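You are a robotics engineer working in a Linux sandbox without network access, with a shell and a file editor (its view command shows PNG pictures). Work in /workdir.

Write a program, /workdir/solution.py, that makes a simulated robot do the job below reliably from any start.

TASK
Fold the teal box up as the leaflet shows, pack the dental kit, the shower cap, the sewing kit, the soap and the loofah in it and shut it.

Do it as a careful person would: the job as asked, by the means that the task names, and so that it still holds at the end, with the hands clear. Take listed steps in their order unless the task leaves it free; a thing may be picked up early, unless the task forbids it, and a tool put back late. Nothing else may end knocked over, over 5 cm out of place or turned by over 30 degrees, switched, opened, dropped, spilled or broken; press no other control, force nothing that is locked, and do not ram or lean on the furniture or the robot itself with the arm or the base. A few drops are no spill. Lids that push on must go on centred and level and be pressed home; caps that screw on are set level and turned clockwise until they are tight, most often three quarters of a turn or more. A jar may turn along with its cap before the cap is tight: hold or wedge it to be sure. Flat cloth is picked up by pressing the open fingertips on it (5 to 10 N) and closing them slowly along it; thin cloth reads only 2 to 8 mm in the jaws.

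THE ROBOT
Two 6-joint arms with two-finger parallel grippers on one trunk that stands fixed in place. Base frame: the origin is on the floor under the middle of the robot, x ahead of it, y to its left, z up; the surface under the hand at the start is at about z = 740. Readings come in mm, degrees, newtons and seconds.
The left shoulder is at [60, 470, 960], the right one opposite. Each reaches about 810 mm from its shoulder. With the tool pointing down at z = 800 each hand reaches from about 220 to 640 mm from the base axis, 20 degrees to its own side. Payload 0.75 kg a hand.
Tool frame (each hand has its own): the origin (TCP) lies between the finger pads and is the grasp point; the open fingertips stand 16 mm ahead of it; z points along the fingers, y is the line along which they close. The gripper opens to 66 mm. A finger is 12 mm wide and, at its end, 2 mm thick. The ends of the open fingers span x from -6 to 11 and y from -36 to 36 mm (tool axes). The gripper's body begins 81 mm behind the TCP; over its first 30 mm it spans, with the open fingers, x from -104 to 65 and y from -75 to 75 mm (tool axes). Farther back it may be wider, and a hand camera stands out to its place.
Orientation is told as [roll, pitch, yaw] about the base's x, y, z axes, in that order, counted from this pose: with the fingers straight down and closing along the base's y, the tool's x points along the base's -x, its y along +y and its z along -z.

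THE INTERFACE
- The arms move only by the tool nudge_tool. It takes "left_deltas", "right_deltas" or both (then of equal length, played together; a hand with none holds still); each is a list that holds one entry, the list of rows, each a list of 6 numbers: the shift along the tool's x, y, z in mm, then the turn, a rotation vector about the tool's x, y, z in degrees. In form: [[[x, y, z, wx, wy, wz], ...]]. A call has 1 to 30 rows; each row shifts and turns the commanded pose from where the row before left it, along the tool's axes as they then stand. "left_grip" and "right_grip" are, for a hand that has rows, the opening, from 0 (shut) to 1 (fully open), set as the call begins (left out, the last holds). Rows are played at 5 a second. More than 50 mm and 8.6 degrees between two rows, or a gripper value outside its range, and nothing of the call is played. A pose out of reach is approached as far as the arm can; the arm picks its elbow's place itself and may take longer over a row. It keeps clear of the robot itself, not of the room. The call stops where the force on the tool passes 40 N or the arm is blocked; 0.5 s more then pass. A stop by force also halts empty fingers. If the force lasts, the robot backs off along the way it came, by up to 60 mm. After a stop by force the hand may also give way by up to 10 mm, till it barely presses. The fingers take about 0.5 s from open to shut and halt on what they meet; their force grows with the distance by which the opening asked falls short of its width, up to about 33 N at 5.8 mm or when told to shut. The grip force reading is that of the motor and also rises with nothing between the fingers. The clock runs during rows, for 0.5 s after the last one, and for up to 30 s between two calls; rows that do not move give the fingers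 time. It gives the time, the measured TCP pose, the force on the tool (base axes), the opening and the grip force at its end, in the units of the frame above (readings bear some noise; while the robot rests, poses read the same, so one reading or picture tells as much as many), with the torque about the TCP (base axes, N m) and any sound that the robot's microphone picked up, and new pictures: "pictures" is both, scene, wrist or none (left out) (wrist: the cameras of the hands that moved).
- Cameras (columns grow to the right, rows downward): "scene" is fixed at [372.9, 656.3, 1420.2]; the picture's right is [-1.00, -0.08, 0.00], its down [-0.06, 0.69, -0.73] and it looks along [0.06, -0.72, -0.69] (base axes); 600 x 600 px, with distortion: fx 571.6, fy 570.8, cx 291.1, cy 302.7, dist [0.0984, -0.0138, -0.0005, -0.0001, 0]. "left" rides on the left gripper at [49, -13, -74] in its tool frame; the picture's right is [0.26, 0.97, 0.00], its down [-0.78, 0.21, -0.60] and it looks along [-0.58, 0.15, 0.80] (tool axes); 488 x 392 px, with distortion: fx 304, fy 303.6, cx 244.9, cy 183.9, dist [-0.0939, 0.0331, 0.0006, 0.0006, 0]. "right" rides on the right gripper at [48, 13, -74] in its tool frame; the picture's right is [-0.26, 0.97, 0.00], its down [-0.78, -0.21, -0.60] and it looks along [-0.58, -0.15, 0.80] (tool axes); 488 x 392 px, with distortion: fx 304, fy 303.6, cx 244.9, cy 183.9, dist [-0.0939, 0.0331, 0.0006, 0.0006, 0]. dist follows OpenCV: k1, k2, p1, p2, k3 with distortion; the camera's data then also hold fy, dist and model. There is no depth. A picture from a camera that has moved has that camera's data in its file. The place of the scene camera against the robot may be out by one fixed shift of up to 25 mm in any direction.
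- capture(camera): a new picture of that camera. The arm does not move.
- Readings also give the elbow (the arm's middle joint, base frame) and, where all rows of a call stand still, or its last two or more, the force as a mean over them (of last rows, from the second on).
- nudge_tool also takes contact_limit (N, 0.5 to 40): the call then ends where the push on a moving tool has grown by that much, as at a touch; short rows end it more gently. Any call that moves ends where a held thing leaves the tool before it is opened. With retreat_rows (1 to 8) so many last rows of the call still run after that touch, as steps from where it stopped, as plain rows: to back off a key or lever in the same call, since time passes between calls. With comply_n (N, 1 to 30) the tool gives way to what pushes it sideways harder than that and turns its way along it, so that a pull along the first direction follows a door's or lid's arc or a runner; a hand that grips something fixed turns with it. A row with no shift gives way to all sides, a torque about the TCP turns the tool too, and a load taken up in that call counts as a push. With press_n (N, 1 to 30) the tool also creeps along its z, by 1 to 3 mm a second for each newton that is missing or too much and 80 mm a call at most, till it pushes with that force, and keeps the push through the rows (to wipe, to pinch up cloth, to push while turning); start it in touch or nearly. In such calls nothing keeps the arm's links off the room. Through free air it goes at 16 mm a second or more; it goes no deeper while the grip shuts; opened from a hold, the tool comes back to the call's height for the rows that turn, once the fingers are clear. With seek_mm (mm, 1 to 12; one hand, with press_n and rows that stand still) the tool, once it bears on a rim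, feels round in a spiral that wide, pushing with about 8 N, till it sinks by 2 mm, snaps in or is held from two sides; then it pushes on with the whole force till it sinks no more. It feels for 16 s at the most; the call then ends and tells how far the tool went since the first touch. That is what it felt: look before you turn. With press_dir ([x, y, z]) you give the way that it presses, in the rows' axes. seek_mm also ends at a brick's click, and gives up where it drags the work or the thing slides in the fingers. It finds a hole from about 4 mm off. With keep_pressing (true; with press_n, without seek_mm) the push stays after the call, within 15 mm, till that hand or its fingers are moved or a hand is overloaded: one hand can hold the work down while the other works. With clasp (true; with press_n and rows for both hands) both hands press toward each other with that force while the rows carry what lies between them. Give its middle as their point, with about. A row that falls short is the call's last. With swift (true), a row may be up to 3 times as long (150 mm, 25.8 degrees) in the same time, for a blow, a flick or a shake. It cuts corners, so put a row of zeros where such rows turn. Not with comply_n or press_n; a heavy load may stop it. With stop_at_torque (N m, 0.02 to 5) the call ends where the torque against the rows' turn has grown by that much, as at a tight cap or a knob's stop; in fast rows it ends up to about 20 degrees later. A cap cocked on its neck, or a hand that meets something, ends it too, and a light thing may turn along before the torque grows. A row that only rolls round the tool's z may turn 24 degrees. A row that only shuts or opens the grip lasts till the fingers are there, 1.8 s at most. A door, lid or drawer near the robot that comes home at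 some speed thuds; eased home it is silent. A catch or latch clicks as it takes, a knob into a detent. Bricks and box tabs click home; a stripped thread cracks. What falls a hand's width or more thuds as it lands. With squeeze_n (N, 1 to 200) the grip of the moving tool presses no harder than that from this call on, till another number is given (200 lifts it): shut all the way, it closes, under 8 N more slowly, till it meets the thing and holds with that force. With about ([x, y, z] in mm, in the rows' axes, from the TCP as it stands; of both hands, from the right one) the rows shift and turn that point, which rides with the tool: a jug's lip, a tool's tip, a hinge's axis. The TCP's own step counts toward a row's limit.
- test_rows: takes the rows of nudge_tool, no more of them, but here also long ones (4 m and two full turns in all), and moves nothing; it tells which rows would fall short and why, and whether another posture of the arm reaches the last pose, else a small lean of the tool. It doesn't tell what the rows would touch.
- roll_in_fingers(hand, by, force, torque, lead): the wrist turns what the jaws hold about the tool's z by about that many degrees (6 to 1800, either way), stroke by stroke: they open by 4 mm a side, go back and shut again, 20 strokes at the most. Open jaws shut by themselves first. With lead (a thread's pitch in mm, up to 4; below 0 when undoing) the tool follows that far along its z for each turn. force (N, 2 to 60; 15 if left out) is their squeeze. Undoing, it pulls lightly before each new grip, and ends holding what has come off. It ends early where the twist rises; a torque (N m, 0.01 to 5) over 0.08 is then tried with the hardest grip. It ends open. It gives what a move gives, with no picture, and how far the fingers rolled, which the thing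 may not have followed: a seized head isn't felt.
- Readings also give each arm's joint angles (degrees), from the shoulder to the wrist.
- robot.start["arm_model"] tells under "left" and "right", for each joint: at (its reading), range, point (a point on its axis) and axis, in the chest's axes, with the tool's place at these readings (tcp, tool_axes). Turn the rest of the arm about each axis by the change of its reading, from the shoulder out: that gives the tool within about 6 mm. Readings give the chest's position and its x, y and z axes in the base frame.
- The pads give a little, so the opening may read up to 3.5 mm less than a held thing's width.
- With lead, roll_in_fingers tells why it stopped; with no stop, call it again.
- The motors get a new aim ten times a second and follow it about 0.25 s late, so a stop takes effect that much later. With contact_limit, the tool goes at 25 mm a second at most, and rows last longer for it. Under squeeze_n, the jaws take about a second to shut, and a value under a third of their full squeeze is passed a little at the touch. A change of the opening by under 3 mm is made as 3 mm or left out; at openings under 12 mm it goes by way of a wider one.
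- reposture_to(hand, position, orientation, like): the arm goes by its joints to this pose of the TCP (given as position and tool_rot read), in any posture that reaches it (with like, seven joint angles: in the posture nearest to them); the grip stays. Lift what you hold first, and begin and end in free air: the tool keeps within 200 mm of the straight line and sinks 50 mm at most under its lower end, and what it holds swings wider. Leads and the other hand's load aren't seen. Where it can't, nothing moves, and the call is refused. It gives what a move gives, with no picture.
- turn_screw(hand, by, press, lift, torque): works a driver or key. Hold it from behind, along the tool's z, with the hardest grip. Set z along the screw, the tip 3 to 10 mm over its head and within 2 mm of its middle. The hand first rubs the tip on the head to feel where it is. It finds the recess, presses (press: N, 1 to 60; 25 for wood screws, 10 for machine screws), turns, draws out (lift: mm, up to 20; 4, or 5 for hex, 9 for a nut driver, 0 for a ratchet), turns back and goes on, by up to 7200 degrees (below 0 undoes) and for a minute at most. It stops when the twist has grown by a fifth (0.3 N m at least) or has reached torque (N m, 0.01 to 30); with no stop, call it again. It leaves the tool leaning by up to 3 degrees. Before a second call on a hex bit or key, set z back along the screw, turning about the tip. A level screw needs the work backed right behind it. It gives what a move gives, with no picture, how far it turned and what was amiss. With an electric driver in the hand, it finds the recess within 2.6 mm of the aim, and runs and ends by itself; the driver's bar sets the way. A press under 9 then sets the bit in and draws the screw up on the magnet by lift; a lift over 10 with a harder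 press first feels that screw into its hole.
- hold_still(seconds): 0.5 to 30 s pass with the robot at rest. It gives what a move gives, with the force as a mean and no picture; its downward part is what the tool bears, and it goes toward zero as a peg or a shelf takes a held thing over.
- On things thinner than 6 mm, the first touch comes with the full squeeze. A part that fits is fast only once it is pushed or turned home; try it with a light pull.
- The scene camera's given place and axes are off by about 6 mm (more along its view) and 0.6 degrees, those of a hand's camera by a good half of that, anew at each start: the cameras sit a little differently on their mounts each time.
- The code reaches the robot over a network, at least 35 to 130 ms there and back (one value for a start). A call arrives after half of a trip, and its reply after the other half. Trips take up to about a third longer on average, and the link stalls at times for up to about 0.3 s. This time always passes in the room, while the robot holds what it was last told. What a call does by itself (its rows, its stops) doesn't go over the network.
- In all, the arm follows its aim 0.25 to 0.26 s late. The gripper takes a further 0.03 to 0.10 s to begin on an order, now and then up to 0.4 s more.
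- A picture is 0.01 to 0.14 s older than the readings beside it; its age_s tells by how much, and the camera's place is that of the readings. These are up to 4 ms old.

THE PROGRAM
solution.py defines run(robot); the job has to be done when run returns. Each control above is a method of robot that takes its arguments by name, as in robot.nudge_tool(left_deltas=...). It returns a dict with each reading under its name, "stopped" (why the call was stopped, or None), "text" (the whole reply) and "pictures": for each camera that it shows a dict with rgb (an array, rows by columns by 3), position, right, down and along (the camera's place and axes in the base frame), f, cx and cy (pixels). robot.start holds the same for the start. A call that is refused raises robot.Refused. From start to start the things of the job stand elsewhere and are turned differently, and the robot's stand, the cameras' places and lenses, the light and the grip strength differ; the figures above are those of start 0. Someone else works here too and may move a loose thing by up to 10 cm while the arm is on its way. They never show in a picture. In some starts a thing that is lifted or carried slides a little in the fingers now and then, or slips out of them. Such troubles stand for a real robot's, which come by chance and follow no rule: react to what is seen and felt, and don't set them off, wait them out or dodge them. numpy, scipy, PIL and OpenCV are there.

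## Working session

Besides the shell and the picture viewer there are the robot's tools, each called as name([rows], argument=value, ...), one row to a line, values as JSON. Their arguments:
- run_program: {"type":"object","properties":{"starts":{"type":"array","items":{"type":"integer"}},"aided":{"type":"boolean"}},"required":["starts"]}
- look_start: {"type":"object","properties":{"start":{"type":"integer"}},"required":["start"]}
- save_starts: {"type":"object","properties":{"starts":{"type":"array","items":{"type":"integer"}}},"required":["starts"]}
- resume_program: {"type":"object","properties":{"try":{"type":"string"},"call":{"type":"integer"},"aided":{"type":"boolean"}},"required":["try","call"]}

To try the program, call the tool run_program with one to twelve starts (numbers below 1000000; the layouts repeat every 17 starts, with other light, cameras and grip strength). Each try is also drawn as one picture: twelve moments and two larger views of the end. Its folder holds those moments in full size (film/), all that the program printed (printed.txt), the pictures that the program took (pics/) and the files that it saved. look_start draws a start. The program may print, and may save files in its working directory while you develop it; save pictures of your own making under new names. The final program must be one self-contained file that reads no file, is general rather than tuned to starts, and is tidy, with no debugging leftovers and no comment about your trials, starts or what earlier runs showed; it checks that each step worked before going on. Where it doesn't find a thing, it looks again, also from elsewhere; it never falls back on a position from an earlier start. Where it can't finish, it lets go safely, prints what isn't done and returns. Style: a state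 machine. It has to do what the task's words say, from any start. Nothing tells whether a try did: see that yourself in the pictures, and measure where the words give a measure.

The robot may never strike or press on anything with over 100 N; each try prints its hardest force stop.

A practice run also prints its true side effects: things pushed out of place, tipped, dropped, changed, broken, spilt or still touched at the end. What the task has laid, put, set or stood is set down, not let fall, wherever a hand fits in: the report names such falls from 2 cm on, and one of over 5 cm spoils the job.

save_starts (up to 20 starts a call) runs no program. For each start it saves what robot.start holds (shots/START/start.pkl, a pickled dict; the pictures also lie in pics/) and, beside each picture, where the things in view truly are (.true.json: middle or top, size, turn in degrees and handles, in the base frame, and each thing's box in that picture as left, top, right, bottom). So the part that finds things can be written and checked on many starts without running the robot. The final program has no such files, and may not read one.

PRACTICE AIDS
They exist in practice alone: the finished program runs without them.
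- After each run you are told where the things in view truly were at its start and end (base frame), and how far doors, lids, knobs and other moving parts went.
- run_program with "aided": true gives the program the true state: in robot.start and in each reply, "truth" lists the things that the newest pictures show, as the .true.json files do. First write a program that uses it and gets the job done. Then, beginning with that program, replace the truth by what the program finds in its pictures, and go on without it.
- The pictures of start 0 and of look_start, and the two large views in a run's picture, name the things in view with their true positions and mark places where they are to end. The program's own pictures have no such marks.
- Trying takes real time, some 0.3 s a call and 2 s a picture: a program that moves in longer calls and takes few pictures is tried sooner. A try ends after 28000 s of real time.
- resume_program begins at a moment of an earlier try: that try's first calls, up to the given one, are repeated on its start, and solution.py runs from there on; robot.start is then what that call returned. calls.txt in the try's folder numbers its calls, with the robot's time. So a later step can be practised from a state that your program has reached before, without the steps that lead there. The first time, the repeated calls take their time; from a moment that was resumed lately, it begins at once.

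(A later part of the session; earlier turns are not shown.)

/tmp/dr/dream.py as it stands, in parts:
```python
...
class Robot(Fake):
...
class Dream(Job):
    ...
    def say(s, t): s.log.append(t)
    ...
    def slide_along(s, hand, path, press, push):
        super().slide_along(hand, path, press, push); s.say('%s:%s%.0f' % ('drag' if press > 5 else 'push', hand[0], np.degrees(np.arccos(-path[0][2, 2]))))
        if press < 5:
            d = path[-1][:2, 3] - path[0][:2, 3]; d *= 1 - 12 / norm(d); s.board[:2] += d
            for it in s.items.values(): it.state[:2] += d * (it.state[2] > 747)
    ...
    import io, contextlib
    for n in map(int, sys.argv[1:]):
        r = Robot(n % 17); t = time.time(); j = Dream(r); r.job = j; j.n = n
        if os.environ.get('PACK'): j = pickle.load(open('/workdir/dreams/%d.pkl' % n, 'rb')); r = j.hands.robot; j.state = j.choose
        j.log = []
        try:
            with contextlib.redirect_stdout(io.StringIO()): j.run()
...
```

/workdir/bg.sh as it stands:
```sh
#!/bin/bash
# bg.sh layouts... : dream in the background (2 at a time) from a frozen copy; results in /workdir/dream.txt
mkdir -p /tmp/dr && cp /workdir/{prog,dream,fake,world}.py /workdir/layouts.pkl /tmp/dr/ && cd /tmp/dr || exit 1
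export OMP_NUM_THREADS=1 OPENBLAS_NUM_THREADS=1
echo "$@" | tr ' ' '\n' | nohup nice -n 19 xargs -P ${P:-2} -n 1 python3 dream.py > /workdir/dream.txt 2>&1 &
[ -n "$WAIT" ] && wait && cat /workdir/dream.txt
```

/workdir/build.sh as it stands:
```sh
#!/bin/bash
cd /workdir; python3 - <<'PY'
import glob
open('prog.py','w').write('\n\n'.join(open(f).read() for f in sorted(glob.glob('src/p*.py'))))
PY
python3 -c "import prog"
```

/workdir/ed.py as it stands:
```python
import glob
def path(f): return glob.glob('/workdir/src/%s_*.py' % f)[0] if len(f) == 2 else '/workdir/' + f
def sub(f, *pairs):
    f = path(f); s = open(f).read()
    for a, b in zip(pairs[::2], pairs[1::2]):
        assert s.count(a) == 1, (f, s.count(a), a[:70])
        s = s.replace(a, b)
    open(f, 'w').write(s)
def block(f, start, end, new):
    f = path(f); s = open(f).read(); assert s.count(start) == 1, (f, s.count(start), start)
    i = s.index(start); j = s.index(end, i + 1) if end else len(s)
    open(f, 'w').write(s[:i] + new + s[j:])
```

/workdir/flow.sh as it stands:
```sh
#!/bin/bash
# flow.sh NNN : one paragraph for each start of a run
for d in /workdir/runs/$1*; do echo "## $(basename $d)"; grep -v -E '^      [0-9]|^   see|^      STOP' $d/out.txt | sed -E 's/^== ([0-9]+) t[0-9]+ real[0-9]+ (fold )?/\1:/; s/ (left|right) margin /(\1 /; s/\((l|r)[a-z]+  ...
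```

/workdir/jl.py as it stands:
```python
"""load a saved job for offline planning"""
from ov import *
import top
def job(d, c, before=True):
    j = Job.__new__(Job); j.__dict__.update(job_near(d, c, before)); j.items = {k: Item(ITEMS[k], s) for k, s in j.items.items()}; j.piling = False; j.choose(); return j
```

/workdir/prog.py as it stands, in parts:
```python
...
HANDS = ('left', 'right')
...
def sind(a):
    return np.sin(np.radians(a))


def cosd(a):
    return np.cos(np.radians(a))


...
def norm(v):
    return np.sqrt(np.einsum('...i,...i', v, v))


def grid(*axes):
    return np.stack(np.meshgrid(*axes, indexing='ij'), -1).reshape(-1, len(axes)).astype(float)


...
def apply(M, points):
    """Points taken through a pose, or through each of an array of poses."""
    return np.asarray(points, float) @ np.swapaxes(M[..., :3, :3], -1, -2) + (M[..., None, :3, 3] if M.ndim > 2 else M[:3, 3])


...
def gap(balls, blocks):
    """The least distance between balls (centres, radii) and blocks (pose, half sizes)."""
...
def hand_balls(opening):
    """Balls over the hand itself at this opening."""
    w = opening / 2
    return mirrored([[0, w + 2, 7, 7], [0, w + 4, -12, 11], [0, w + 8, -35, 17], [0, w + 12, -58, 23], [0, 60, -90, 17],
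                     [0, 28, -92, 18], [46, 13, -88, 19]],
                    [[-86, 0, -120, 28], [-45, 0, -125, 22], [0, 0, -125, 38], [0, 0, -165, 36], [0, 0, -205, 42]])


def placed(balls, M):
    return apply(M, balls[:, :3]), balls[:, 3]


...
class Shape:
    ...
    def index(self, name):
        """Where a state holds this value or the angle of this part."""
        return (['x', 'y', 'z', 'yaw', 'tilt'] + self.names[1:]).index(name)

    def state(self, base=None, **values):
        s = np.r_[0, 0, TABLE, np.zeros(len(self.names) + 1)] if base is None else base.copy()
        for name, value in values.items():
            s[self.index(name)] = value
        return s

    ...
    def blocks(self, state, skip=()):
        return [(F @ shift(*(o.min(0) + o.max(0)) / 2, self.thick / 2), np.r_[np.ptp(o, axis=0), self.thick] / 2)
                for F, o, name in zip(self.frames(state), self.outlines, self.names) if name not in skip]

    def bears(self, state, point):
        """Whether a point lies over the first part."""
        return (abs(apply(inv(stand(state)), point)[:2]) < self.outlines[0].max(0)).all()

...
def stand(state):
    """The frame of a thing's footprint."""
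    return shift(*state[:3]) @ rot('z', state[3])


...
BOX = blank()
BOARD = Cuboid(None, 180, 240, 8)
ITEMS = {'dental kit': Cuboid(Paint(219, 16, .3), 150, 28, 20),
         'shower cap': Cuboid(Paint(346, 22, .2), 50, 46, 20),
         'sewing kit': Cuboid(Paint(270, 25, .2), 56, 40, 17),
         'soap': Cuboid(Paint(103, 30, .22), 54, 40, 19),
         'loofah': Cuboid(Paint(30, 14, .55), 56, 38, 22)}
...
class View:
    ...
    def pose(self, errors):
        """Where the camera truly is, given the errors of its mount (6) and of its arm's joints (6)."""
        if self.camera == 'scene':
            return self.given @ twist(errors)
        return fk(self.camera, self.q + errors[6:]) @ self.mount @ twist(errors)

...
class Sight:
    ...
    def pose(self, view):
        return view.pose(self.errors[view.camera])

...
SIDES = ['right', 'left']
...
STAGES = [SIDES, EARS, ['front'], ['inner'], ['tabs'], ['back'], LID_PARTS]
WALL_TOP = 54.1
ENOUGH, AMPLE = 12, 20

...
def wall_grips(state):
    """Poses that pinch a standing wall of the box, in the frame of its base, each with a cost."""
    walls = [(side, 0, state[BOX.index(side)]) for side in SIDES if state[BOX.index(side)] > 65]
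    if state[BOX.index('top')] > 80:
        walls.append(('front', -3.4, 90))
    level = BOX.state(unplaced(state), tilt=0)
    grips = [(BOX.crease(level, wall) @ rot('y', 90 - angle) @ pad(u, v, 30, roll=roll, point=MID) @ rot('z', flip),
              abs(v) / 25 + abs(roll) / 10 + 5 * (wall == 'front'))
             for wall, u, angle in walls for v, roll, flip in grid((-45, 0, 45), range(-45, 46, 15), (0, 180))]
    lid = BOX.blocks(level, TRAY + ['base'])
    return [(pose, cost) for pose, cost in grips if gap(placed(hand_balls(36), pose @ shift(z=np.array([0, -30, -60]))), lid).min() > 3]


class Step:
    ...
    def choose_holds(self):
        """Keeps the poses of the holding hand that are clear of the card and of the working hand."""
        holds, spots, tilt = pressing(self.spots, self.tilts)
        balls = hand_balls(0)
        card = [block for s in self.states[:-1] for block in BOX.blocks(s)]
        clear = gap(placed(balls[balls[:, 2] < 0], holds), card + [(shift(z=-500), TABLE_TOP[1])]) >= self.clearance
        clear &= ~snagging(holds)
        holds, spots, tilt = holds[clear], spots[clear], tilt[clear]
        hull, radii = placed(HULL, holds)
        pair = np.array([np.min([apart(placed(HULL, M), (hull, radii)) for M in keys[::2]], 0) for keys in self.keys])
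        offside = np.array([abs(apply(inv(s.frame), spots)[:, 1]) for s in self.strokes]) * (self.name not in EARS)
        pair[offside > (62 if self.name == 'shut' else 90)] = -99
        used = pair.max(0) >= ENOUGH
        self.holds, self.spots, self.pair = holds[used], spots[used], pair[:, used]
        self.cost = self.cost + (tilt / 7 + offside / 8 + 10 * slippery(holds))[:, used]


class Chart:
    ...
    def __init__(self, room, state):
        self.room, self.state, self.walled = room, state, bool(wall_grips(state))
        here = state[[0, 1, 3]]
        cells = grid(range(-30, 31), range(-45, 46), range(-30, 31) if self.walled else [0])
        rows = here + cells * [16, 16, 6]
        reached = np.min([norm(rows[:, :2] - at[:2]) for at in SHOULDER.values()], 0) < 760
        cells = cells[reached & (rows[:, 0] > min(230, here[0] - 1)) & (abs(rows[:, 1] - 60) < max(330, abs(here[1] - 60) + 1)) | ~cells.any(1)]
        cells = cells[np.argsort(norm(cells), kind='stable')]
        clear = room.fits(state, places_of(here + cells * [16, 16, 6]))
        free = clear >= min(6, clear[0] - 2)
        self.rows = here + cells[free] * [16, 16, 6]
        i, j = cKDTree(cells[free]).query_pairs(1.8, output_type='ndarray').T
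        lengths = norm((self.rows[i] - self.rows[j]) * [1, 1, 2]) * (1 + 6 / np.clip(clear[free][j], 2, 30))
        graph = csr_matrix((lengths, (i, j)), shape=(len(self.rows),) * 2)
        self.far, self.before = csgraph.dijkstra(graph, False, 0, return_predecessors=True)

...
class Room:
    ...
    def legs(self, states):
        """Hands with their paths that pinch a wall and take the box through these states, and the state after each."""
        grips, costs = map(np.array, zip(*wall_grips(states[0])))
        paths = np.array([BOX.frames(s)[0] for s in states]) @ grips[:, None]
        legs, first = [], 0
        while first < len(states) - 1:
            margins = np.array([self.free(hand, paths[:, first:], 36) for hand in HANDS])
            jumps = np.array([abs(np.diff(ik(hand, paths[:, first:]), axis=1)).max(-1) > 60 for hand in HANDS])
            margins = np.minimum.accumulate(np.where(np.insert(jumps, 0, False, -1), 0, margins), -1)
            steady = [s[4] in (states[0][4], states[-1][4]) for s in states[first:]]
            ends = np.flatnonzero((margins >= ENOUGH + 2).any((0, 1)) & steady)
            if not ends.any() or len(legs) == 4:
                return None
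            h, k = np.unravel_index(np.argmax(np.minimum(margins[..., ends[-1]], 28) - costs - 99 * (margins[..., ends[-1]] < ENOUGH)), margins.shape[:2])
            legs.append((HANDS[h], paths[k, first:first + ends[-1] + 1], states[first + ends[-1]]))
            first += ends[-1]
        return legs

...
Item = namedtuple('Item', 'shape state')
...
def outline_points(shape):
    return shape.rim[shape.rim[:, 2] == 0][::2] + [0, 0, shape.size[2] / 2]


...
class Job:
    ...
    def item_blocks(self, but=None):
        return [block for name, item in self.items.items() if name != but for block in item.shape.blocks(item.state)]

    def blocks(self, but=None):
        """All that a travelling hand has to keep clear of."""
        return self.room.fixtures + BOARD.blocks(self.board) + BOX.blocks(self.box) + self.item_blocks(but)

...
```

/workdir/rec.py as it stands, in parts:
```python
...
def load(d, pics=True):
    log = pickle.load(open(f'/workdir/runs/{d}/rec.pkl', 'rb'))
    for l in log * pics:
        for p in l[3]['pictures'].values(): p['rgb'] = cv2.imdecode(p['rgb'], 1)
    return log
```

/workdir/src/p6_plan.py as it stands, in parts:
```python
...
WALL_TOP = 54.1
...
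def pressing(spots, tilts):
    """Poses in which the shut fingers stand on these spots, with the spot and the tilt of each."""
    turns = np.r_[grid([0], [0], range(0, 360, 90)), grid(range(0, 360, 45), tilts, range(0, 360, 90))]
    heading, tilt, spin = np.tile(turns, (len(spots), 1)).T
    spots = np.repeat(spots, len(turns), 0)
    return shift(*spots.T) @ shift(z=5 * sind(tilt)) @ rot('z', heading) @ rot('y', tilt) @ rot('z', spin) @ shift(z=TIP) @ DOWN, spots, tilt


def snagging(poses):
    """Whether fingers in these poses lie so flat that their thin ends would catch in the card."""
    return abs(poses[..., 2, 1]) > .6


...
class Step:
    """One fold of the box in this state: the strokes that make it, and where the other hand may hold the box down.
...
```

```bash
cd /workdir && cat fake.py world.py | head -120; sed -n 1,40p ov.py; cat top.py; cat rec.py
```

```text
"""Kinematic stand-in for the robot: no pictures after the start."""
import prog, pickle, numpy as np
from prog import *
class Fake:
    class Refused(Exception): pass
    def __init__(s, n):
        s.start = pickle.load(open(f'/workdir/shots/{n % 17}/start.pkl', 'rb')); s.t = 0; s.calls = 0
        s.cmd = {h: Arm(h, s.start).reported for h in HANDS}; s.w = {h: 66. for h in HANDS}; s.trace = []
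    def reply(s):
        s.calls += 1; r = dict(s.start, pictures={}, text='', stopped=None, time=s.t)
        for h, M in s.cmd.items():
            r[h + '_position'] = M[:3, 3].tolist(); r[h + '_tool_rot'] = Rotation.from_matrix((M @ DOWN)[:3, :3]).as_euler('xyz', degrees=True).tolist(); r[h + '_gripper_width'] = s.w[h]
        return r
    def capture(s, camera): return s.reply()
    def reposture_to(s, **k): return s.reply()
    def nudge_tool(s, **k):
        for h in HANDS:
            for row in k.get(h + '_deltas', [[]])[0]:
                assert norm(np.array(row[:3])) <= 50 and norm(np.array(row[3:])) <= 8.6
                s.cmd[h] = s.cmd[h] @ twist(np.array(row)); n = len(k[h + '_deltas'][0])
            if h + '_grip' in k: s.w[h] = 66 * k[h + '_grip']
        s.t += .2 * n + .6
        return s.reply()
if __name__ == '__main__':
    import time
    for n in range(17):
        r = Fake(n); t = time.time()
        try: prog.run(r)
        except Failed as e: print(e)
        print(n, 'sim %.0f calls %d cpu %.1f' % (r.t, r.calls, time.time() - t))
import pickle
LEAF = pickle.load(open('/workdir/leaflets.pkl', 'rb'))
BOARD = {0: (359,-322,85), 1: (309,-355,158), 2: (530,-71,-25), 3: (545,-130,-136), 4: (501,-302,-2), 5: (542,-89,-137), 6: (501,-42,142), 7: (425,-362,101), 8: (530,-60,-54), 9: (540,5,-68), 10: (580,-50,31), 11: (560,-110,-139), 12: (580,55,133), 13: (595,-5,-32), 14: (545,-10,-19), 15: (475,-355,-118), 16: (551,-56,-68)}
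BOX = {0: (330,3,-4), 1: (349,67,-27), 4: (421,94,26), 7: (379,50,11), 15: (381,82,17), 2: (274,194,43), 3: (317,129,52), 5: (270,149,43), 6: (290,231,44), 8: (287,174,38), 9: (312,274,55), 10: (301,294,48), 11: (308,230,29), 12: (296,210,80), 13: (307,138,56), 14: (302,229,54), 16: (304,206,80)}
EDGE = {s: (0, 190) if s in (0, 1, 4, 7, 15) else (45, 310 / 2 ** .5) for s in range(17)}
SIDE={0:655,1:632,2:770,3:815,4:640,5:770,6:690,7:653,8:715,9:750,10:740,11:770,12:765,13:810,14:740,15:650,16:695}
FRONT={0:190,1:168,2:167,3:170,4:225,5:180,6:178,7:215,8:185,9:245,10:220,11:160,12:180,13:165,14:170,15:205,16:172}
def desk(n):
    import numpy as np
    a=0 if n in (0,1,4,7,15) else 45; x,y=FRONT[n]+415,700-SIDE[n]; c,s=np.cos(np.radians(a)),np.sin(np.radians(a))
    return np.array([c*x-s*y,s*x+c*y,740.,a])
"""ov.py run call... : the pictures of these calls with the outline of the job saved next after them (or before, with -b)"""
import sys, glob, re, rec, devjob
from tv import *
def job_near(d, c, before=False):
    ns = sorted(int(re.findall(r'job(\d+)', f)[0]) for f in glob.glob(f'/workdir/runs/{d}/job*.pkl'))
    n = next((n for n in ns[::-1] if n <= c), ns[0]) if before else next((n for n in ns if n >= c), ns[-1])
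    return pickle.load(open(f'/workdir/runs/{d}/job{n}.pkl', 'rb'))
job_after = job_near
def at(L, c):
    return max(i for i, l in enumerate(L) if l[0] <= c)
def views_at(L, c):
    c = at(L, c)
    r = next(l[3] for l in L[c::-1] if 'left_position' in l[3])
    return [View(k, dict(p, rgb=cv2.imdecode(p['rgb'], 1)), None if k == 'scene' else A(k, r)) for k, p in L[c][3]['pictures'].items()]
def true_box(L, c, like):
    T = {}
    for l in L[:at(L, c) + 1]: T.update({t['name'].replace('teal box ', ''): t for t in l[3].get('truth') or []})
    return BOX.state(like, **{n: T.get(devjob.tname(n, T), {}).get('now', 0) for n in BOX.names[1:]}), T
if __name__ == '__main__':
    before = '-b' in sys.argv; args = [a for a in sys.argv[1:] if a != '-b']
    d = args[0]; L = rec.load(d, False); ims = []
    for c in map(int, args[1:]):
        J = job_near(d, c, before)
        ims += [draw(J['sight'], v, [(BOX, J['box'])] + [(ITEMS[n], s) for n, s in J['items'].items()]) for v in views_at(L, c)]
    tile(ims, min(3, len(ims)), 1.3 if len(ims) < 4 else 1.1)
"""Top view of a job's state."""
from prog import *
def draw(j, extra=(), pts=(), name='v/a.png', scale=.6):
    W=int(1500*scale); H=int(1000*scale); im=np.full((H,W,3),255,np.uint8)
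    def px(p): p=np.asarray(p); return np.int32(np.c_[(750-p[...,1])*scale,(950-p[...,0])*scale])
    def poly(p,c,fill=False):
        h=cv2.convexHull(px(p)); cv2.fillConvexPoly(im,h,c) if fill else cv2.polylines(im,[h],True,c,1)
    def blocks(B,c,fill=False):
        for M,h in B: poly(apply(M,grid((-1,1),(-1,1),(-1,1))*h),c,fill)
    blocks([DECK],(220,220,220),True); blocks([(j.room.desk,np.r_[DESK,0])],(0,0,0)); blocks(j.room.fixtures,(90,90,90)); blocks(BOARD.blocks(j.board),(30,60,110))
    blocks(BOX.blocks(j.box),(140,140,0)); blocks(j.item_blocks(),(200,0,200),True); blocks(extra,(0,0,255))
    for at in SHOULDER.values():
        for r in (594,730): cv2.circle(im,tuple(map(int,px(at[None])[0])),int(r*scale),(0,180,0),1)
    for p,c in pts:
        for q in px(p): cv2.circle(im,tuple(map(int,q)),2,c,-1)
    return im
"""Development wrapper: records replies, logs truth, saves and resumes the job."""
import sys, pickle, time, cv2, numpy as np, traceback
np.set_printoptions(precision=1, suppress=True, linewidth=220)
class Rec:
    def __init__(s, robot):
        s.robot, s.start, s.Refused, s.log, s.truth, s.calls, s.t0 = robot, robot.start, robot.Refused, [], {}, 0, time.time()
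        s.seen = []; s.keep('start', {}, robot.start)
    def keep(s, name, args, r):
        s.now = {t['name'].replace('teal box ', ''): t for t in r.get('truth') or []}; s.truth.update(s.now)
        pics = {c: dict(p, rgb=cv2.imencode('.png', p['rgb'])[1]) for c, p in (r.get('pictures') or {}).items()}
        s.log.append((s.calls, name, args, dict(r, pictures=pics), time.time() - s.t0))
    def __getattr__(s, name):
        def call(**args):
            r = getattr(s.robot, name)(**args); s.calls += 1; s.keep(name, args, r); return r
        return call
    def dump(s): pickle.dump(s.log, open('rec.pkl', 'wb')); pickle.dump(s.seen, open('seen.pkl', 'wb'))
def load(d, pics=True):
    log = pickle.load(open(f'/workdir/runs/{d}/rec.pkl', 'rb'))
    for l in log * pics:
        for p in l[3]['pictures'].values(): p['rgb'] = cv2.imdecode(p['rgb'], 1)
    return log
```

```bash
cd /workdir && python3 - <<'E'
from ed import *
sub('dream.py', "if press < 5:", "if press == 3:",
"""    for n in map(int, sys.argv[1:]):
        r = Robot(n % 17); t = time.time(); j = Dream(r); r.job = j; j.n = n
        if os.environ.get('PACK'): j = pickle.load(open('/workdir/dreams/%d.pkl' % n, 'rb')); r = j.hands.robot; j.state = j.choose
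        j.log = []
""", """    for arg in sys.argv[1:]:
        n = int(arg.split('start')[-1].split(':')[0].split('m')[0])
        r = Robot(n % 17); t = time.time(); j = Dream(r); r.job = j; j.n = n; j.log = []
        if ':' in arg:
            d = pickle.load(open('/workdir/runs/%s/job%s.pkl' % tuple(arg.split(':')), 'rb')); hands = d.pop('hands'); j.__dict__.update(d); j.kept = 1; j.tries = Counter()
            j.items = {k: Item(ITEMS[k], s) for k, s in j.items.items()}
            for h in HANDS: j.hands.arm[h].offsets = hands.arm[h].offsets; j.hands.arm[h].aim = j.hands.arm[h].pose()
        elif os.environ.get('PACK') or 'm' in arg:
            j = pickle.load(open('/workdir/dreams/%d.pkl' % n, 'rb')); r = j.hands.robot; j.state = j.choose; j.log = []
            for k, v in Dream(Robot(0)).__dict__.items(): j.__dict__.setdefault(k, v)
            j.items = {k: Item(ITEMS[k], s.state) for k, s in j.items.items()}
        if 'm' in arg:
            rng = np.random.default_rng([n, int(arg.split('m')[1])])
            while True:
                name = list(j.items)[rng.integers(len(j.items))]; shape, st = j.items[name]; a = rng.uniform(0, 360)
                new = st + np.r_[rng.uniform(30, 100) * np.array([cosd(a), sind(a)]), 0, rng.uniform(-20, 20), 0]
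                if BOARD.bears(j.board, new[:3]) and gap((apply(stand(new), outline_points(shape)), 0), j.item_blocks(name)) > 3: break
            j.items[name] = Item(shape, new); j.say('MOVED %s %s' % (name[:2], (new - st)[:2]))
        n = arg
""")
E
cat > moves.py <<'E'
import sys,glob,pickle,numpy as np
for d in sorted(sum((glob.glob('/workdir/runs/%s*'%a) for a in sys.argv[1:]),[])):
    try: L=pickle.load(open(d+'/rec.pkl','rb'))
    except Exception: continue
    last={}; out=[]
    for c,name,args,r,_ in L:
        for t in r.get('truth') or []:
            n=t['name']
            if 'centre' in t and n in('dental kit','shower cap','sewing kit','soap','loofah','sundries board','teal box'):
                p=np.array(t['centre'],float)
                if n in last and np.linalg.norm(p-last[n][0])>20 and 'left_position' in R:
                    near=min(np.linalg.norm(np.array(RR[h+'_position'])-q) for RR in RS[last[n][2]-1:]+[r] if 'left_position' in RR for h in('left','right') for q in(p,last[n][0]))
                    if near>(220 if n in('teal box',) else 170): out.append('%s@%d-%d %s dyaw %.0f near %.0f'%(n,last[n][1],c,np.round(p-last[n][0]),t['yaw']-last[n][3],near))
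                last[n]=(p,c,max(1,len(RS)) if c else 1,t['yaw'])
        if c==0: RS=[]
        if 'left_position' in r: R=r; RS.append(r)
    print(d[14:],out)
E
python3 moves.py 077 079 080 082; grep -il "someone\|moved by" runs/08*/* 2>/dev/null | head; ls runs/082_start44 | grep -v job; WAIT=1 ./bg.sh 082_start44:814 082_start50:511
```

```text
077_start1 []
077_start16 []
077_start3 []
077_start5 []
079_start0 []
079_start1 []
079_start10 []
079_start13 []
079_start2 []
079_start3 []
079_start6 []
079_start9 []
080_start19 []
080_start21 []
080_start24 []
080_start25 []
080_start28 []
080_start29 []
080_start31 []
080_start32 []
082_start34 []
082_start37 []
082_start39 []
082_start40 ['soap@732-733 [ 37. -40.   2.] dyaw 3 near 179', 'soap@766-767 [ 14.   1. -15.] dyaw 7 near 174']
082_start43 ['dental kit@114-115 [ 38. -18.   0.] dyaw -9 near 186']
082_start44 []
082_start46 []
082_start50 []
calls.txt
film
film.png
out.txt
pics
printed.txt
rec.pkl
seen.pkl
solution.py
082_start44:814 sh:l48 so:r12~ so:l0 de:r36~ de:l12 se:r48~ se:l0 lo:r36~ lo:l0 ->[301 294 48  0] board[ 76 -93] push:r30 left0 ->[301 294 48  0] TROUBLE(no place for the fold shut) | FAIL sim 252 calls 127 pics 88 cpu 24 low 16
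082_start50:511 de:l48 se:r36 sh:l36 lo:r0~ lo:l0 so:l24 ->[304 206 80  0] board[ 38 -114] push:r30 left0 ->[304 206 80  0] TROUBLE(no place for the fold shut) | FAIL sim 212 calls 97 pics 64 cpu 25 low 13
```

```bash
cd /workdir && sed -i "s/j.kept = 1; j.tries = Counter()/j.kept = 1; j.tries = Counter(); j.state = j.choose/" dream.py && WAIT=1 ./bg.sh 082_start44:814 082_start50:511; cat runs/082_start44/printed.txt | tail -20; ./flow.sh 082_start44; grep "see.*shower cap" runs/082_start44/out.txt
```

```text
082_start44:814 push:r15 sh:r24 so:r24 ->[ 322 127 -185  0] board[ 58 -82] push:r30 left0 ->[ 322 127 -185  0] TROUBLE(no place for the fold shut) | FAIL sim 101 calls 55 pics 33 cpu 23 low 14
082_start50:511 de:l49~ de:l0 se:r24 sh:r36 lo:r0 so:r12 ->[328 86  9  0] board[ 55 -84] push:r30 left0 ->[328 86  9  0] TROUBLE(no place for the fold shut) | FAIL sim 226 calls 100 pics 64 cpu 29 low 20
## 082_start44
0:survey 22:right(l22) 53:right(l26) 80:mv 93:left(l20) 128:left(l22) 156:rfe(l28) 180:lfe(l28) 205:rbe(l17) 230:lbe(l24) 256:mv 269:front(l28) 302:front(l28) 327:inner(l28) 364:tabs(l28) 379:mv 392:back(r28) 420:mv 432:rwing(l28) 466:lwing(r28) lwing: stopped in row 3 (right hand): F 40 N 492:lwing(r28) lwing: the table is not where it should be 512:lwing(r28) lwing: the table is not where it should be 532:lwing(r28) lwing: the table is not where it should be 552:lwing(r28) 585:mv 598:flap(r28) 628:set_out 641:pack 647:pack 668:pack 691:pack 714:pack 735:pack 758:pack 758:set_out 772:pack 792:pack 814:pack 814:fetch_board Trouble: the shower cap is out of reach GAVE UP == end 823 t1288 real1900 ['back', 'dental kit', 'flap', 'front', 'inner', 'left', 'lbe', 'lfe', 'lwing', 'loofah', 'right', 'rbe', 'rfe', 'rwing', 'sewing kit' 
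   see 22 shower cap True [537. -71. 748.  31.] ('err', array([ 5., -3.]), np.float64(-0.0), 758.0, 0)
   see 22 shower cap True [537. -71. 748.  31.] ('err', array([ 5., -3.]), np.float64(0.0), 758.0, 0)
   see 645 shower cap True [536.9 -70.5 748.   30.7] ('err', array([ 4.9, -2.5]), np.float64(-0.3), 758.0, 0)
   see 647 shower cap True [560.3 -90.7 748.   32.9] ('err', array([ 5.3, -2.7]), np.float64(-0.1), 758.0, 0)
   see 818 shower cap True [559.3 -89.9 748.   33.1] ('err', array([ 4.3, -1.9]), np.float64(0.1), 758.0, 0)
   see 818 shower cap True [559.3 -89.9 748.   33.1] ('err', array([ 4.3, -1.9]), np.float64(0.1), 758.0, 0)
```

```bash
cd /workdir && diff src_082/p6_plan.py src/p6_plan.py; diff src_082/p5_strokes.py src/p5_strokes.py; cat > t2.py <<'E'
from jl import *
j=job('082_start44',814)
s=Step('shut',j.box); print(len(s.holds), s.pair.max() if len(s.holds) else None)
holds, spots, tilt = pressing(grid(range(-45, 46, 15), [-78.5], [WALL_TOP]), (50,62))
balls = hand_balls(0)
for y in (-81,-80,-79,-78.5):
  holds, spots, tilt = pressing(grid(range(-45, 46, 15), [y], [WALL_TOP]), (50,62))
  for st in s.states[:-1]:
    g=gap(placed(balls[balls[:, 2] < 0], holds), BOX.blocks(st))
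    print(y, st[[BOX.index(n) for n in('back','lid','flap')]], np.sort(g[~snagging(holds)])[::-1][[0,7,14,28,56]])
E
python3 t2.py
```

```text
53,55c53,57
<     return [(BOX.crease(level, wall) @ rot('y', 90 - angle) @ pad(u, v, 30, roll=roll, point=MID) @ rot('z', flip),
<              abs(v) / 25 + abs(roll) / 10 + 5 * (wall == 'front'))
<             for wall, u, angle in walls for v, roll, flip in grid((-45, 0, 45), range(-45, 46, 15), (0, 180))]
---
>     grips = [(BOX.crease(level, wall) @ rot('y', 90 - angle) @ pad(u, v, 30, roll=roll, point=MID) @ rot('z', flip),
>               abs(v) / 25 + abs(roll) / 10 + 5 * (wall == 'front'))
>              for wall, u, angle in walls for v, roll, flip in grid((-45, 0, 45), range(-45, 46, 15), (0, 180))]
>     lid = BOX.blocks(level, TRAY + ['base'])
>     return [(pose, cost) for pose, cost in grips if gap(placed(hand_balls(36), pose @ shift(z=np.array([0, -30, -60]))), lid).min() > 3]
68c70
<         self.swept, self.failures, self.clearance, self.share = [], [], 3, .8
---
>         self.swept, self.failures, self.clearance, self.share, self.tolerance = [], [], 3, .8, 6
135c137
<         self.spots, self.press = grid(range(-60, 61, 20), (15, 35, 55), [3]), 20
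---
>         self.spots, self.press = grid(range(-60, 61, 20), (15, 35, 55), [3]), 16
170,171c172,173
<         self.spots, self.press, self.tilts = grid(range(-45, 46, 15), [-80], [WALL_TOP]), 18, (50, 62)
<         self.clearance, self.share = 4.5, .45
---
>         self.spots, self.press, self.tilts = grid(range(-45, 46, 15), [-78.5], [WALL_TOP]), 18, (50, 62)
>         self.clearance, self.share, self.tolerance = 4.5, .45, 1.3
271,272c273,274
<         tips = apply(keys, [MID])[..., 0, :]
<         footed = np.where(tips[..., 2] < TABLE + 12, self.inside(tips) - 10, 99).min(1)
---
>         tips = apply(keys, [OUTER, INNER])
>         footed = np.where(tips[..., 2] < TABLE + 6, self.inside(tips) - 15, 99).min((1, 2))
360,361c362,363
<     def shove(self, board, heading, distance, turn, blocks):
<         """A hand and its path that push the board by its edge: in line with its middle, or so far aside that it turns as wanted."""
---
>     def shove(self, shape, state, heading, distance, turn, blocks, height=0):
>         """A hand and its path that push a cuboid by its side: in line with its middle, or so far aside that it turns as wanted."""
363,364c365,366
<         normals = apply(rot('z', board[3]), [(1, 0, 0), (0, 1, 0), (-1, 0, 0), (0, -1, 0)])
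<         k = np.argmax(normals @ way / np.tile(BOARD.size[:2], 2))
---
>         normals = apply(rot('z', state[3]), [(1, 0, 0), (0, 1, 0), (-1, 0, 0), (0, -1, 0)])
>         k = np.argmax(normals @ way / np.tile(shape.size[:2], 2))
369,370c371,372
<             spot = board[:3] + off * aside - way * (BOARD.size[k % 2] / 2 + 16 + off * aside @ normals[k]) / slant
<             push = self.slide(spot[None], np.linspace(0, distance + 11 / slant, 9)[:, None] * way, blocks + BOARD.blocks(board), False)
---
>             spot = state[:3] + [0, 0, height] + off * aside - way * (shape.size[k % 2] / 2 + 16 + off * aside @ normals[k]) / slant
>             push = self.slide(spot[None], np.linspace(0, distance + 11 / slant, 9)[:, None] * way, blocks + shape.blocks(state), False)
111,112c111,112
<             move(on_edge(105, 12, 10, s), on_edge(102, 24, 15, s), on_edge(96, 36, 15, s), force=(-5, 0, 0), point=corner(s), mm=5),
<             move(on_edge(84, 40, 8, s), on_edge(74, 38, 5, s), force=(-7, 0, -2), point=corner(s), mm=5)]
---
>             move(on_edge(105, 13, 10, s), on_edge(102, 26, 15, s), on_edge(96, 40, 15, s), force=(-7, 0, 0), point=corner(s), mm=5),
>             move(on_edge(88, 50, 13, s), on_edge(77, 53, 10, s), on_edge(66, 47, 5, s), force=(-7, 0, -2), point=corner(s), mm=5)]
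207,212c207,212
<     return moves + [move(on(86, 89, 51, 5), force=(1, 0, -1.5), mm=4, rows=3, duty='stay low'),
<                     move(on(86, 93.5, 52, 7), force=(1, 0, -1.5), mm=3),
<                     move(force=(0, 0, -1.5), rows=10, duty='release'),
<                     move(force=(0, 0, -1.5), rows=10),
<                     move(shift(z=8) @ on(86, 94, 52, 7), mm=4),
<                     move(shift(z=90) @ on(86, 94, 52, 7), mm=25)]
---
>     return moves + [move(on(87, 85, 50, 0), force=(0, 0, -1.5), mm=4, rows=3, duty='release'),
>                     move(on(87, 88, 51, 5), force=(0, 0, -1.5), mm=4, rows=3, duty='stay low'),
>                     move(on(87, 92.5, 52, 7), force=(0, 0, -1.5), mm=3),
>                     move(force=(0, 0, -1.5), rows=20),
>                     move(shift(z=8) @ on(87, 93, 52, 7), mm=4),
>                     move(shift(z=90) @ on(87, 93, 52, 7), mm=25)]
0 None
-81 [31.7  0.5 52.8] [18.7 18.7 18.  17.  16. ]
-81 [90.  0. 58.] [17.  17.  17.  16.  13.5]
-81 [90. 30. 58.] [16.  16.  15.  11.9 10.8]
-81 [90. 56. 58.] [16.  16.  15.   8.8  6.8]
-81 [90. 66. 90.] [14.6 14.6 10.4  5.4  1.5]
-81 [90. 80. 90.] [15.  15.  14.5  7.1  5.6]
-80 [31.7  0.5 52.8] [19.4 19.4 18.8 17.  15.5]
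-80 [90.  0. 58.] [17.  17.  17.  15.5 13.9]
-80 [90. 30. 58.] [15.5 15.5 14.3 11.6 10.8]
-80 [90. 56. 58.] [15.5 15.5 14.3  8.4  6.1]
-80 [90. 66. 90.] [13.7 13.7  9.4  4.6  0.6]
-80 [90. 80. 90.] [14.3 14.3 13.5  6.1  4.6]
-79 [31.7  0.5 52.8] [20.1 20.1 19.6 17.  14.9]
-79 [90.  0. 58.] [17.  17.  17.  14.9 13.6]
-79 [90. 30. 58.] [14.9 14.9 13.6 11.4 10.8]
-79 [90. 56. 58.] [14.9 14.9 13.6  8.   5.5]
-79 [90. 66. 90.] [12.8 12.8  8.4  3.8 -0.3]
-79 [90. 80. 90.] [13.6 13.6 12.6  5.1  3.6]
-78.5 [31.7  0.5 52.8] [20.5 20.5 20.  17.  14.7]
-78.5 [90.  0. 58.] [17.  17.  17.  14.7 13.2]
-78.5 [90. 30. 58.] [14.6 14.6 13.2 11.3 10.8]
-78.5 [90. 56. 58.] [14.6 14.6 13.2  7.8  5.1]
-78.5 [90. 66. 90.] [12.3 12.3  7.9  3.3 -0.8]
-78.5 [90. 80. 90.] [13.2 13.2 12.1  4.6  3.1]
```

```bash
cd /workdir && cat > t2.py <<'E'
from jl import *
j=job('082_start44',814)
s=Step('shut',j.box)
balls = hand_balls(0)
for y,c in ((-80,4.5),(-78.5,3)):
  s=Step('shut',j.box); s.spots=grid(range(-45, 46, 15), [y], [WALL_TOP]); s.clearance=c; s.cost = np.array([[k.cost] for k in s.strokes], float); s.choose_holds()
  print(y,len(s.holds))
  print(sorted(set((round(float(p[0])),*map(float,np.round(h[:3,2],2)),float(np.round(h[2,0],2))) for p,h in zip(s.spots,s.holds))))
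E
python3 t2.py; cat shuts.py; python3 shuts.py 077 079 080 082
```

```text
-80 8
[(-45, 0.62, 0.62, -0.47, -0.88), (-45, 0.62, 0.62, -0.47, 0.88), (-15, 0.62, 0.62, -0.47, -0.88), (-15, 0.62, 0.62, -0.47, 0.88), (15, -0.62, 0.62, -0.47, -0.88), (15, -0.62, 0.62, -0.47, 0.88), (45, -0.62, 0.62, -0.47, -0.88), (45, -0.62, 0.62, -0.47, 0.88)]
-78.5 8
[(-45, 0.62, 0.62, -0.47, -0.88), (-45, 0.62, 0.62, -0.47, 0.88), (-15, 0.62, 0.62, -0.47, -0.88), (-15, 0.62, 0.62, -0.47, 0.88), (15, -0.62, 0.62, -0.47, -0.88), (15, -0.62, 0.62, -0.47, 0.88), (45, -0.62, 0.62, -0.47, -0.88), (45, -0.62, 0.62, -0.47, 0.88)]
import sys, glob, re
for d in sorted(sum((glob.glob('runs/%s*' % a) for a in sys.argv[1:]), [])):
    T = open(d + '/out.txt').read()
    for part in T.split('\n== ')[1:]:
        head = part.split('\n')[0].split()
        if head[3:5] == ['fold', 'shut']:
            h = 'R' if head[5] == 'left' else 'L'
            L = [l for l in part.split('\n') if re.match(r'      \d', l)]
            H = [m for l in L for m in re.findall(h + r'(\[[^]]*\]) e(\[[^]]*\])', l)]
            fl = [re.findall(r'fl=(\d+)', l) for l in L]
            last = [l for l in part.split('\n') if 'see' in l][-1]
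            print(d[5:], head[0], h, *H[1][1:], *H[2][1:], *H[3], '|', *[x[1] for x in H[6:13:3]], '| fl', ' '.join(f[0] if f else '-' for f in fl[7:16]), '|', ' '.join(re.findall(r'(?:ba|li)=\S+', last)), *[l[:30] for l in part.split('\n') if l.startswith('shut')])
077_start16 612 R [1 -1 1] [2 1 0] [-167 -62 58] [1 -2 0] | [4 -5 -1] [4 -4 -1] [3 -3 0] | fl 73 88 116 114 113 112 93 90 87 | ba=96/88 li=83/94
077_start5 624 R [1 1 0] [2 2 -1] [-167 -62 57] [2 -2 -1] | [3 -3 -1] [2 -1 -1] [3 -3 -1] | fl 85 112 115 115 115 93 91 86 86 | ba=83/88 li=96/94
079_start0 629 L [0 -1 1] [-1 0 -2] [-169 62 56] [0 1 -2] | [0 1 -3] [2 -5 -13] | fl 84 91 74 64 64 64 58 | ba=44/41 li=31/34 shut: the box has slipped from
079_start0 650 L [-1 0 -1] [-4 1 -2] [-168 64 56] [1 4 -2] | [0 3 -2] [-1 -6 -14] | fl 83 72 66 63 62 62 58 | ba=42/41 li=34/35 shut: the box has slipped from
079_start0 671 L [1 -1 2] [-1 -1 -2] [-170 61 56] [-1 1 -2] | [-1 3 -2] [0 -6 -11] | fl 83 71 67 62 62 62 58 | ba=44/42 li=35/37 shut: the box has slipped from
079_start0 693 L [1 -1 3] [0 -1 -2] [-170 60 56] [-1 0 -2] | [-1 0 -2] [3 -4 -14] | fl 84 91 69 64 64 64 58 | ba=45/44 li=36/37 shut: the box has slipped from
079_start1 561 L [2 2 0] [0 1 -2] [-168 60 57] [1 0 -2] | [1 0 -2] [-1 0 -3] [0 1 -3] | fl 78 99 100 100 99 92 89 87 87 | ba=90/88 li=89/93
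079_start13 617 R [1 -1 2] [3 -1 -1] [-170 -63 57] [-1 -3 -1] | [-3 -7 -3] [0 -6 -15] | fl 74 73 67 63 63 63 60 | ba=42/32 li=32/33 shut: the box has slipped from
079_start13 638 R [3 -2 0] [6 -3 -3] [-172 -67 55] [-3 -6 -3] | [-3 -6 -3] [-1 -5 -15] | fl 75 72 68 64 64 64 60 | ba=43/32 li=34/35 shut: the box has slipped from
079_start13 659 R [3 0 3] [6 0 3] [-169 -66 61] [0 -6 3] | [0 -6 3] [-1 -8 3] [-11 -1 -26] | fl 60 79 106 102 101 101 92 90 87 | ba=82/88 li=97/93
079_start6 778 R [-2 -1 2] [1 0 -3] [-169 -61 56] [0 -1 -3] | [0 -1 -3] [0 0 -3] [0 -1 -3] | fl 84 110 110 110 110 94 93 87 87 | ba=97/88 li=82/93
080_start19 626 R [2 -1 2] [-2 1 0] [43 -78 56] [-2 2 -2] | [2 2 -3] [2 1 -2] [2 0 -2] | fl 68 83 108 108 107 106 92 90 91 | ba=83/87 li=92/88
080_start21 545 R [-1 0 0] [1 0 -1] [47 -80 55] [2 0 -3] | [0 -3 -4] [0 -3 -4] [0 -3 -4] | fl 70 83 105 109 110 110 92 89 87 | ba=97/88 li=83/93
080_start24 572 L [-1 0 1] [0 -1 0] [-18 -79 56] [-2 1 -2] | [1 2 -2] [1 4 -2] [1 3 -2] | fl 70 84 112 109 107 105 93 91 86 | ba=86/88 li=97/94
080_start25 705 R [0 0 -1] [-1 -1 0] [45 -80 57] [0 0 -2] | [0 0 -2] [-16 -1 -29] [0 -2 -1] | fl 68 84 78 70 66 66 66 62 | ba=44/43 li=55/33 shut: the box has slipped from
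080_start25 727 R [-1 -1 0] [0 1 -1] [47 -77 57] [2 2 -1] | [3 -4 -2] [3 -5 -3] [3 -5 -3] | fl - - - - - - - - - | ba=44/42 li=30/32
080_start25 756 R [2 0 -1] [-3 -1 0] [43 -80 55] [-2 -1 -3] | [-1 2 -3] [0 2 -3] [-1 2 -3] | fl 66 92 118 119 118 118 102 104 112 | ba=83/88 li=95/93
080_start28 589 R [-1 -1 1] [0 2 0] [47 -77 57] [2 3 -1] | [3 -2 -2] [3 -2 -2] [3 -2 -2] | fl 72 84 109 110 109 109 100 104 107 | ba=82/87 li=89/86 shut: stopped in row 3 (left h
080_start28 619 R [0 -1 1] [1 1 0] [49 -77 58] [4 3 0] | [3 -4 0] [3 -3 0] | fl 88 86 86 86 86 86 86 86 | ba=83/88 li=96/94
080_start31 701 R [0 0 0] [-1 0 0] [46 -79 58] [1 1 -1] | [1 -1 -1] [2 -1 -1] [2 -1 -1] | fl 68 83 110 109 109 106 92 90 87 | ba=96/88 li=84/93
080_start32 600 R [1 0 -1] [-1 1 1] [45 -78 56] [0 2 -2] | [2 0 -2] [2 0 -2] [2 0 -2] | fl 60 70 85 108 111 111 111 92 89 | ba=96/88 li=84/93
082_start34 611 R [-1 1 1] [0 -1 1] [48 -80 56] [3 0 -2] | [1 -3 -2] [0 -5 -2] [0 -5 -2] | fl 72 80 106 109 109 108 92 90 92 | ba=82/87 li=92/88
082_start40 698 R [-1 -1 -1] [2 2 1] [48 -77 56] [3 3 -3] | [3 -6 -4] [3 -5 -4] [3 -6 -4] | fl 69 85 114 114 114 114 100 104 111 | ba=64/48 li=36/52 shut: stopped in row 7 (right 
082_start40 773 R [0 0 0] [0 -1 1] [47 -79 55] [2 1 -3] | [1 -2 -3] [1 -2 -3] [1 -2 -3] | fl - - - - - - - - - | ba=17/14 li=43/47
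082_start40 803 R [1 -1 0] [-2 -1 0] [45 -80 55] [-1 0 -3] | [0 1 -3] [0 1 -3] [-2 -2 1] | fl - - - - - - - 66 66 | ba=16/13 li=43/47 shut: the box has slipped from
082_start40 827 R [2 -2 0] [-3 0 1] [43 -78 54] [-2 1 -4] | [1 2 -4] [1 2 -4] [-1 -2 -2] | fl - - - - - - - 66 66 | ba=16/13 li=44/47 shut: the box has slipped from
082_start40 850 R [1 0 1] [-2 -1 -1] [14 -79 55] [-1 -1 -3] | [0 1 -3] [0 1 -3] [0 1 -3] | fl 66 66 66 66 66 72 68 68 68 | ba=24/13 li=75/77 shut: the flap stands on the w
082_start40 876 R [-1 -2 0] [1 0 0] [47 -78 55] [2 0 -3] | [0 -2 -4] [0 -2 -4] [0 -2 -4] | fl 99 104 109 67 67 - - 67 - | ba=24/22 li=74/77
082_start43 845 R [-2 3 2] [2 -5 1] [-42 -87 54] [3 -7 -5] | [-8 -4 -5] [-13 4 -29] [-3 0 2] | fl 65 70 70 68 64 64 64 60 | ba=40/43 li=34/31 shut: the box has slipped from
082_start43 867 R [0 -2 2] [-2 2 2] [-48 -76 54] [-3 3 -5] | [3 3 -5] [3 3 -5] [3 3 -5] | fl 61 78 106 106 106 104 101 103 108 | ba=82/87 li=95/91
```

```bash
cd /workdir && python3 - <<'E'
from ed import *
sub('p6', "self.swept, self.failures, self.clearance, self.share, self.tolerance = [], [], 3, .8, 6", "self.swept, self.failures, self.share, self.tolerance = [], [], .8, 6",
 "self.clearance, self.share, self.tolerance = 4.5, .45, 1.3", "self.share, self.tolerance = .45, 1.3",
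 ">= self.clearance", ">= 3",
 "room, state, bool(wall_grips(state))", "room, state, max(state[BOX.index(side)] for side in SIDES) > STANDING",
 "if state[BOX.index(side)] > 65]", "if state[BOX.index(side)] > STANDING]",
 "WALL_TOP = 54.1\n", "WALL_TOP, STANDING = 54.1, 65\n",
 """        grips, costs = map(np.array, zip(*wall_grips(states[0])))
""", """        if not wall_grips(states[0]):
            return None
        grips, costs = map(np.array, zip(*wall_grips(states[0])))
""")
E
./build.sh && WAIT=1 ./bg.sh 082_start44:814 082_start50:511 && ./bg.sh 25 3 5 6 9 10 12 16 20 22 23 26 27 29 33 0 1 2
```

```text
082_start44:814 push:r15 sh:r24 so:r24 l> ->[338 175 -53  0] s:L15 | DONE sim 146 calls 70 pics 36 cpu 17 low 24
082_start50:511 de:l49~ de:l0 se:r24 sh:r36 lo:r0 so:r12 l> ->[344 134 -27  0] s:L15 | DONE sim 264 calls 115 pics 67 cpu 25 low 20
```

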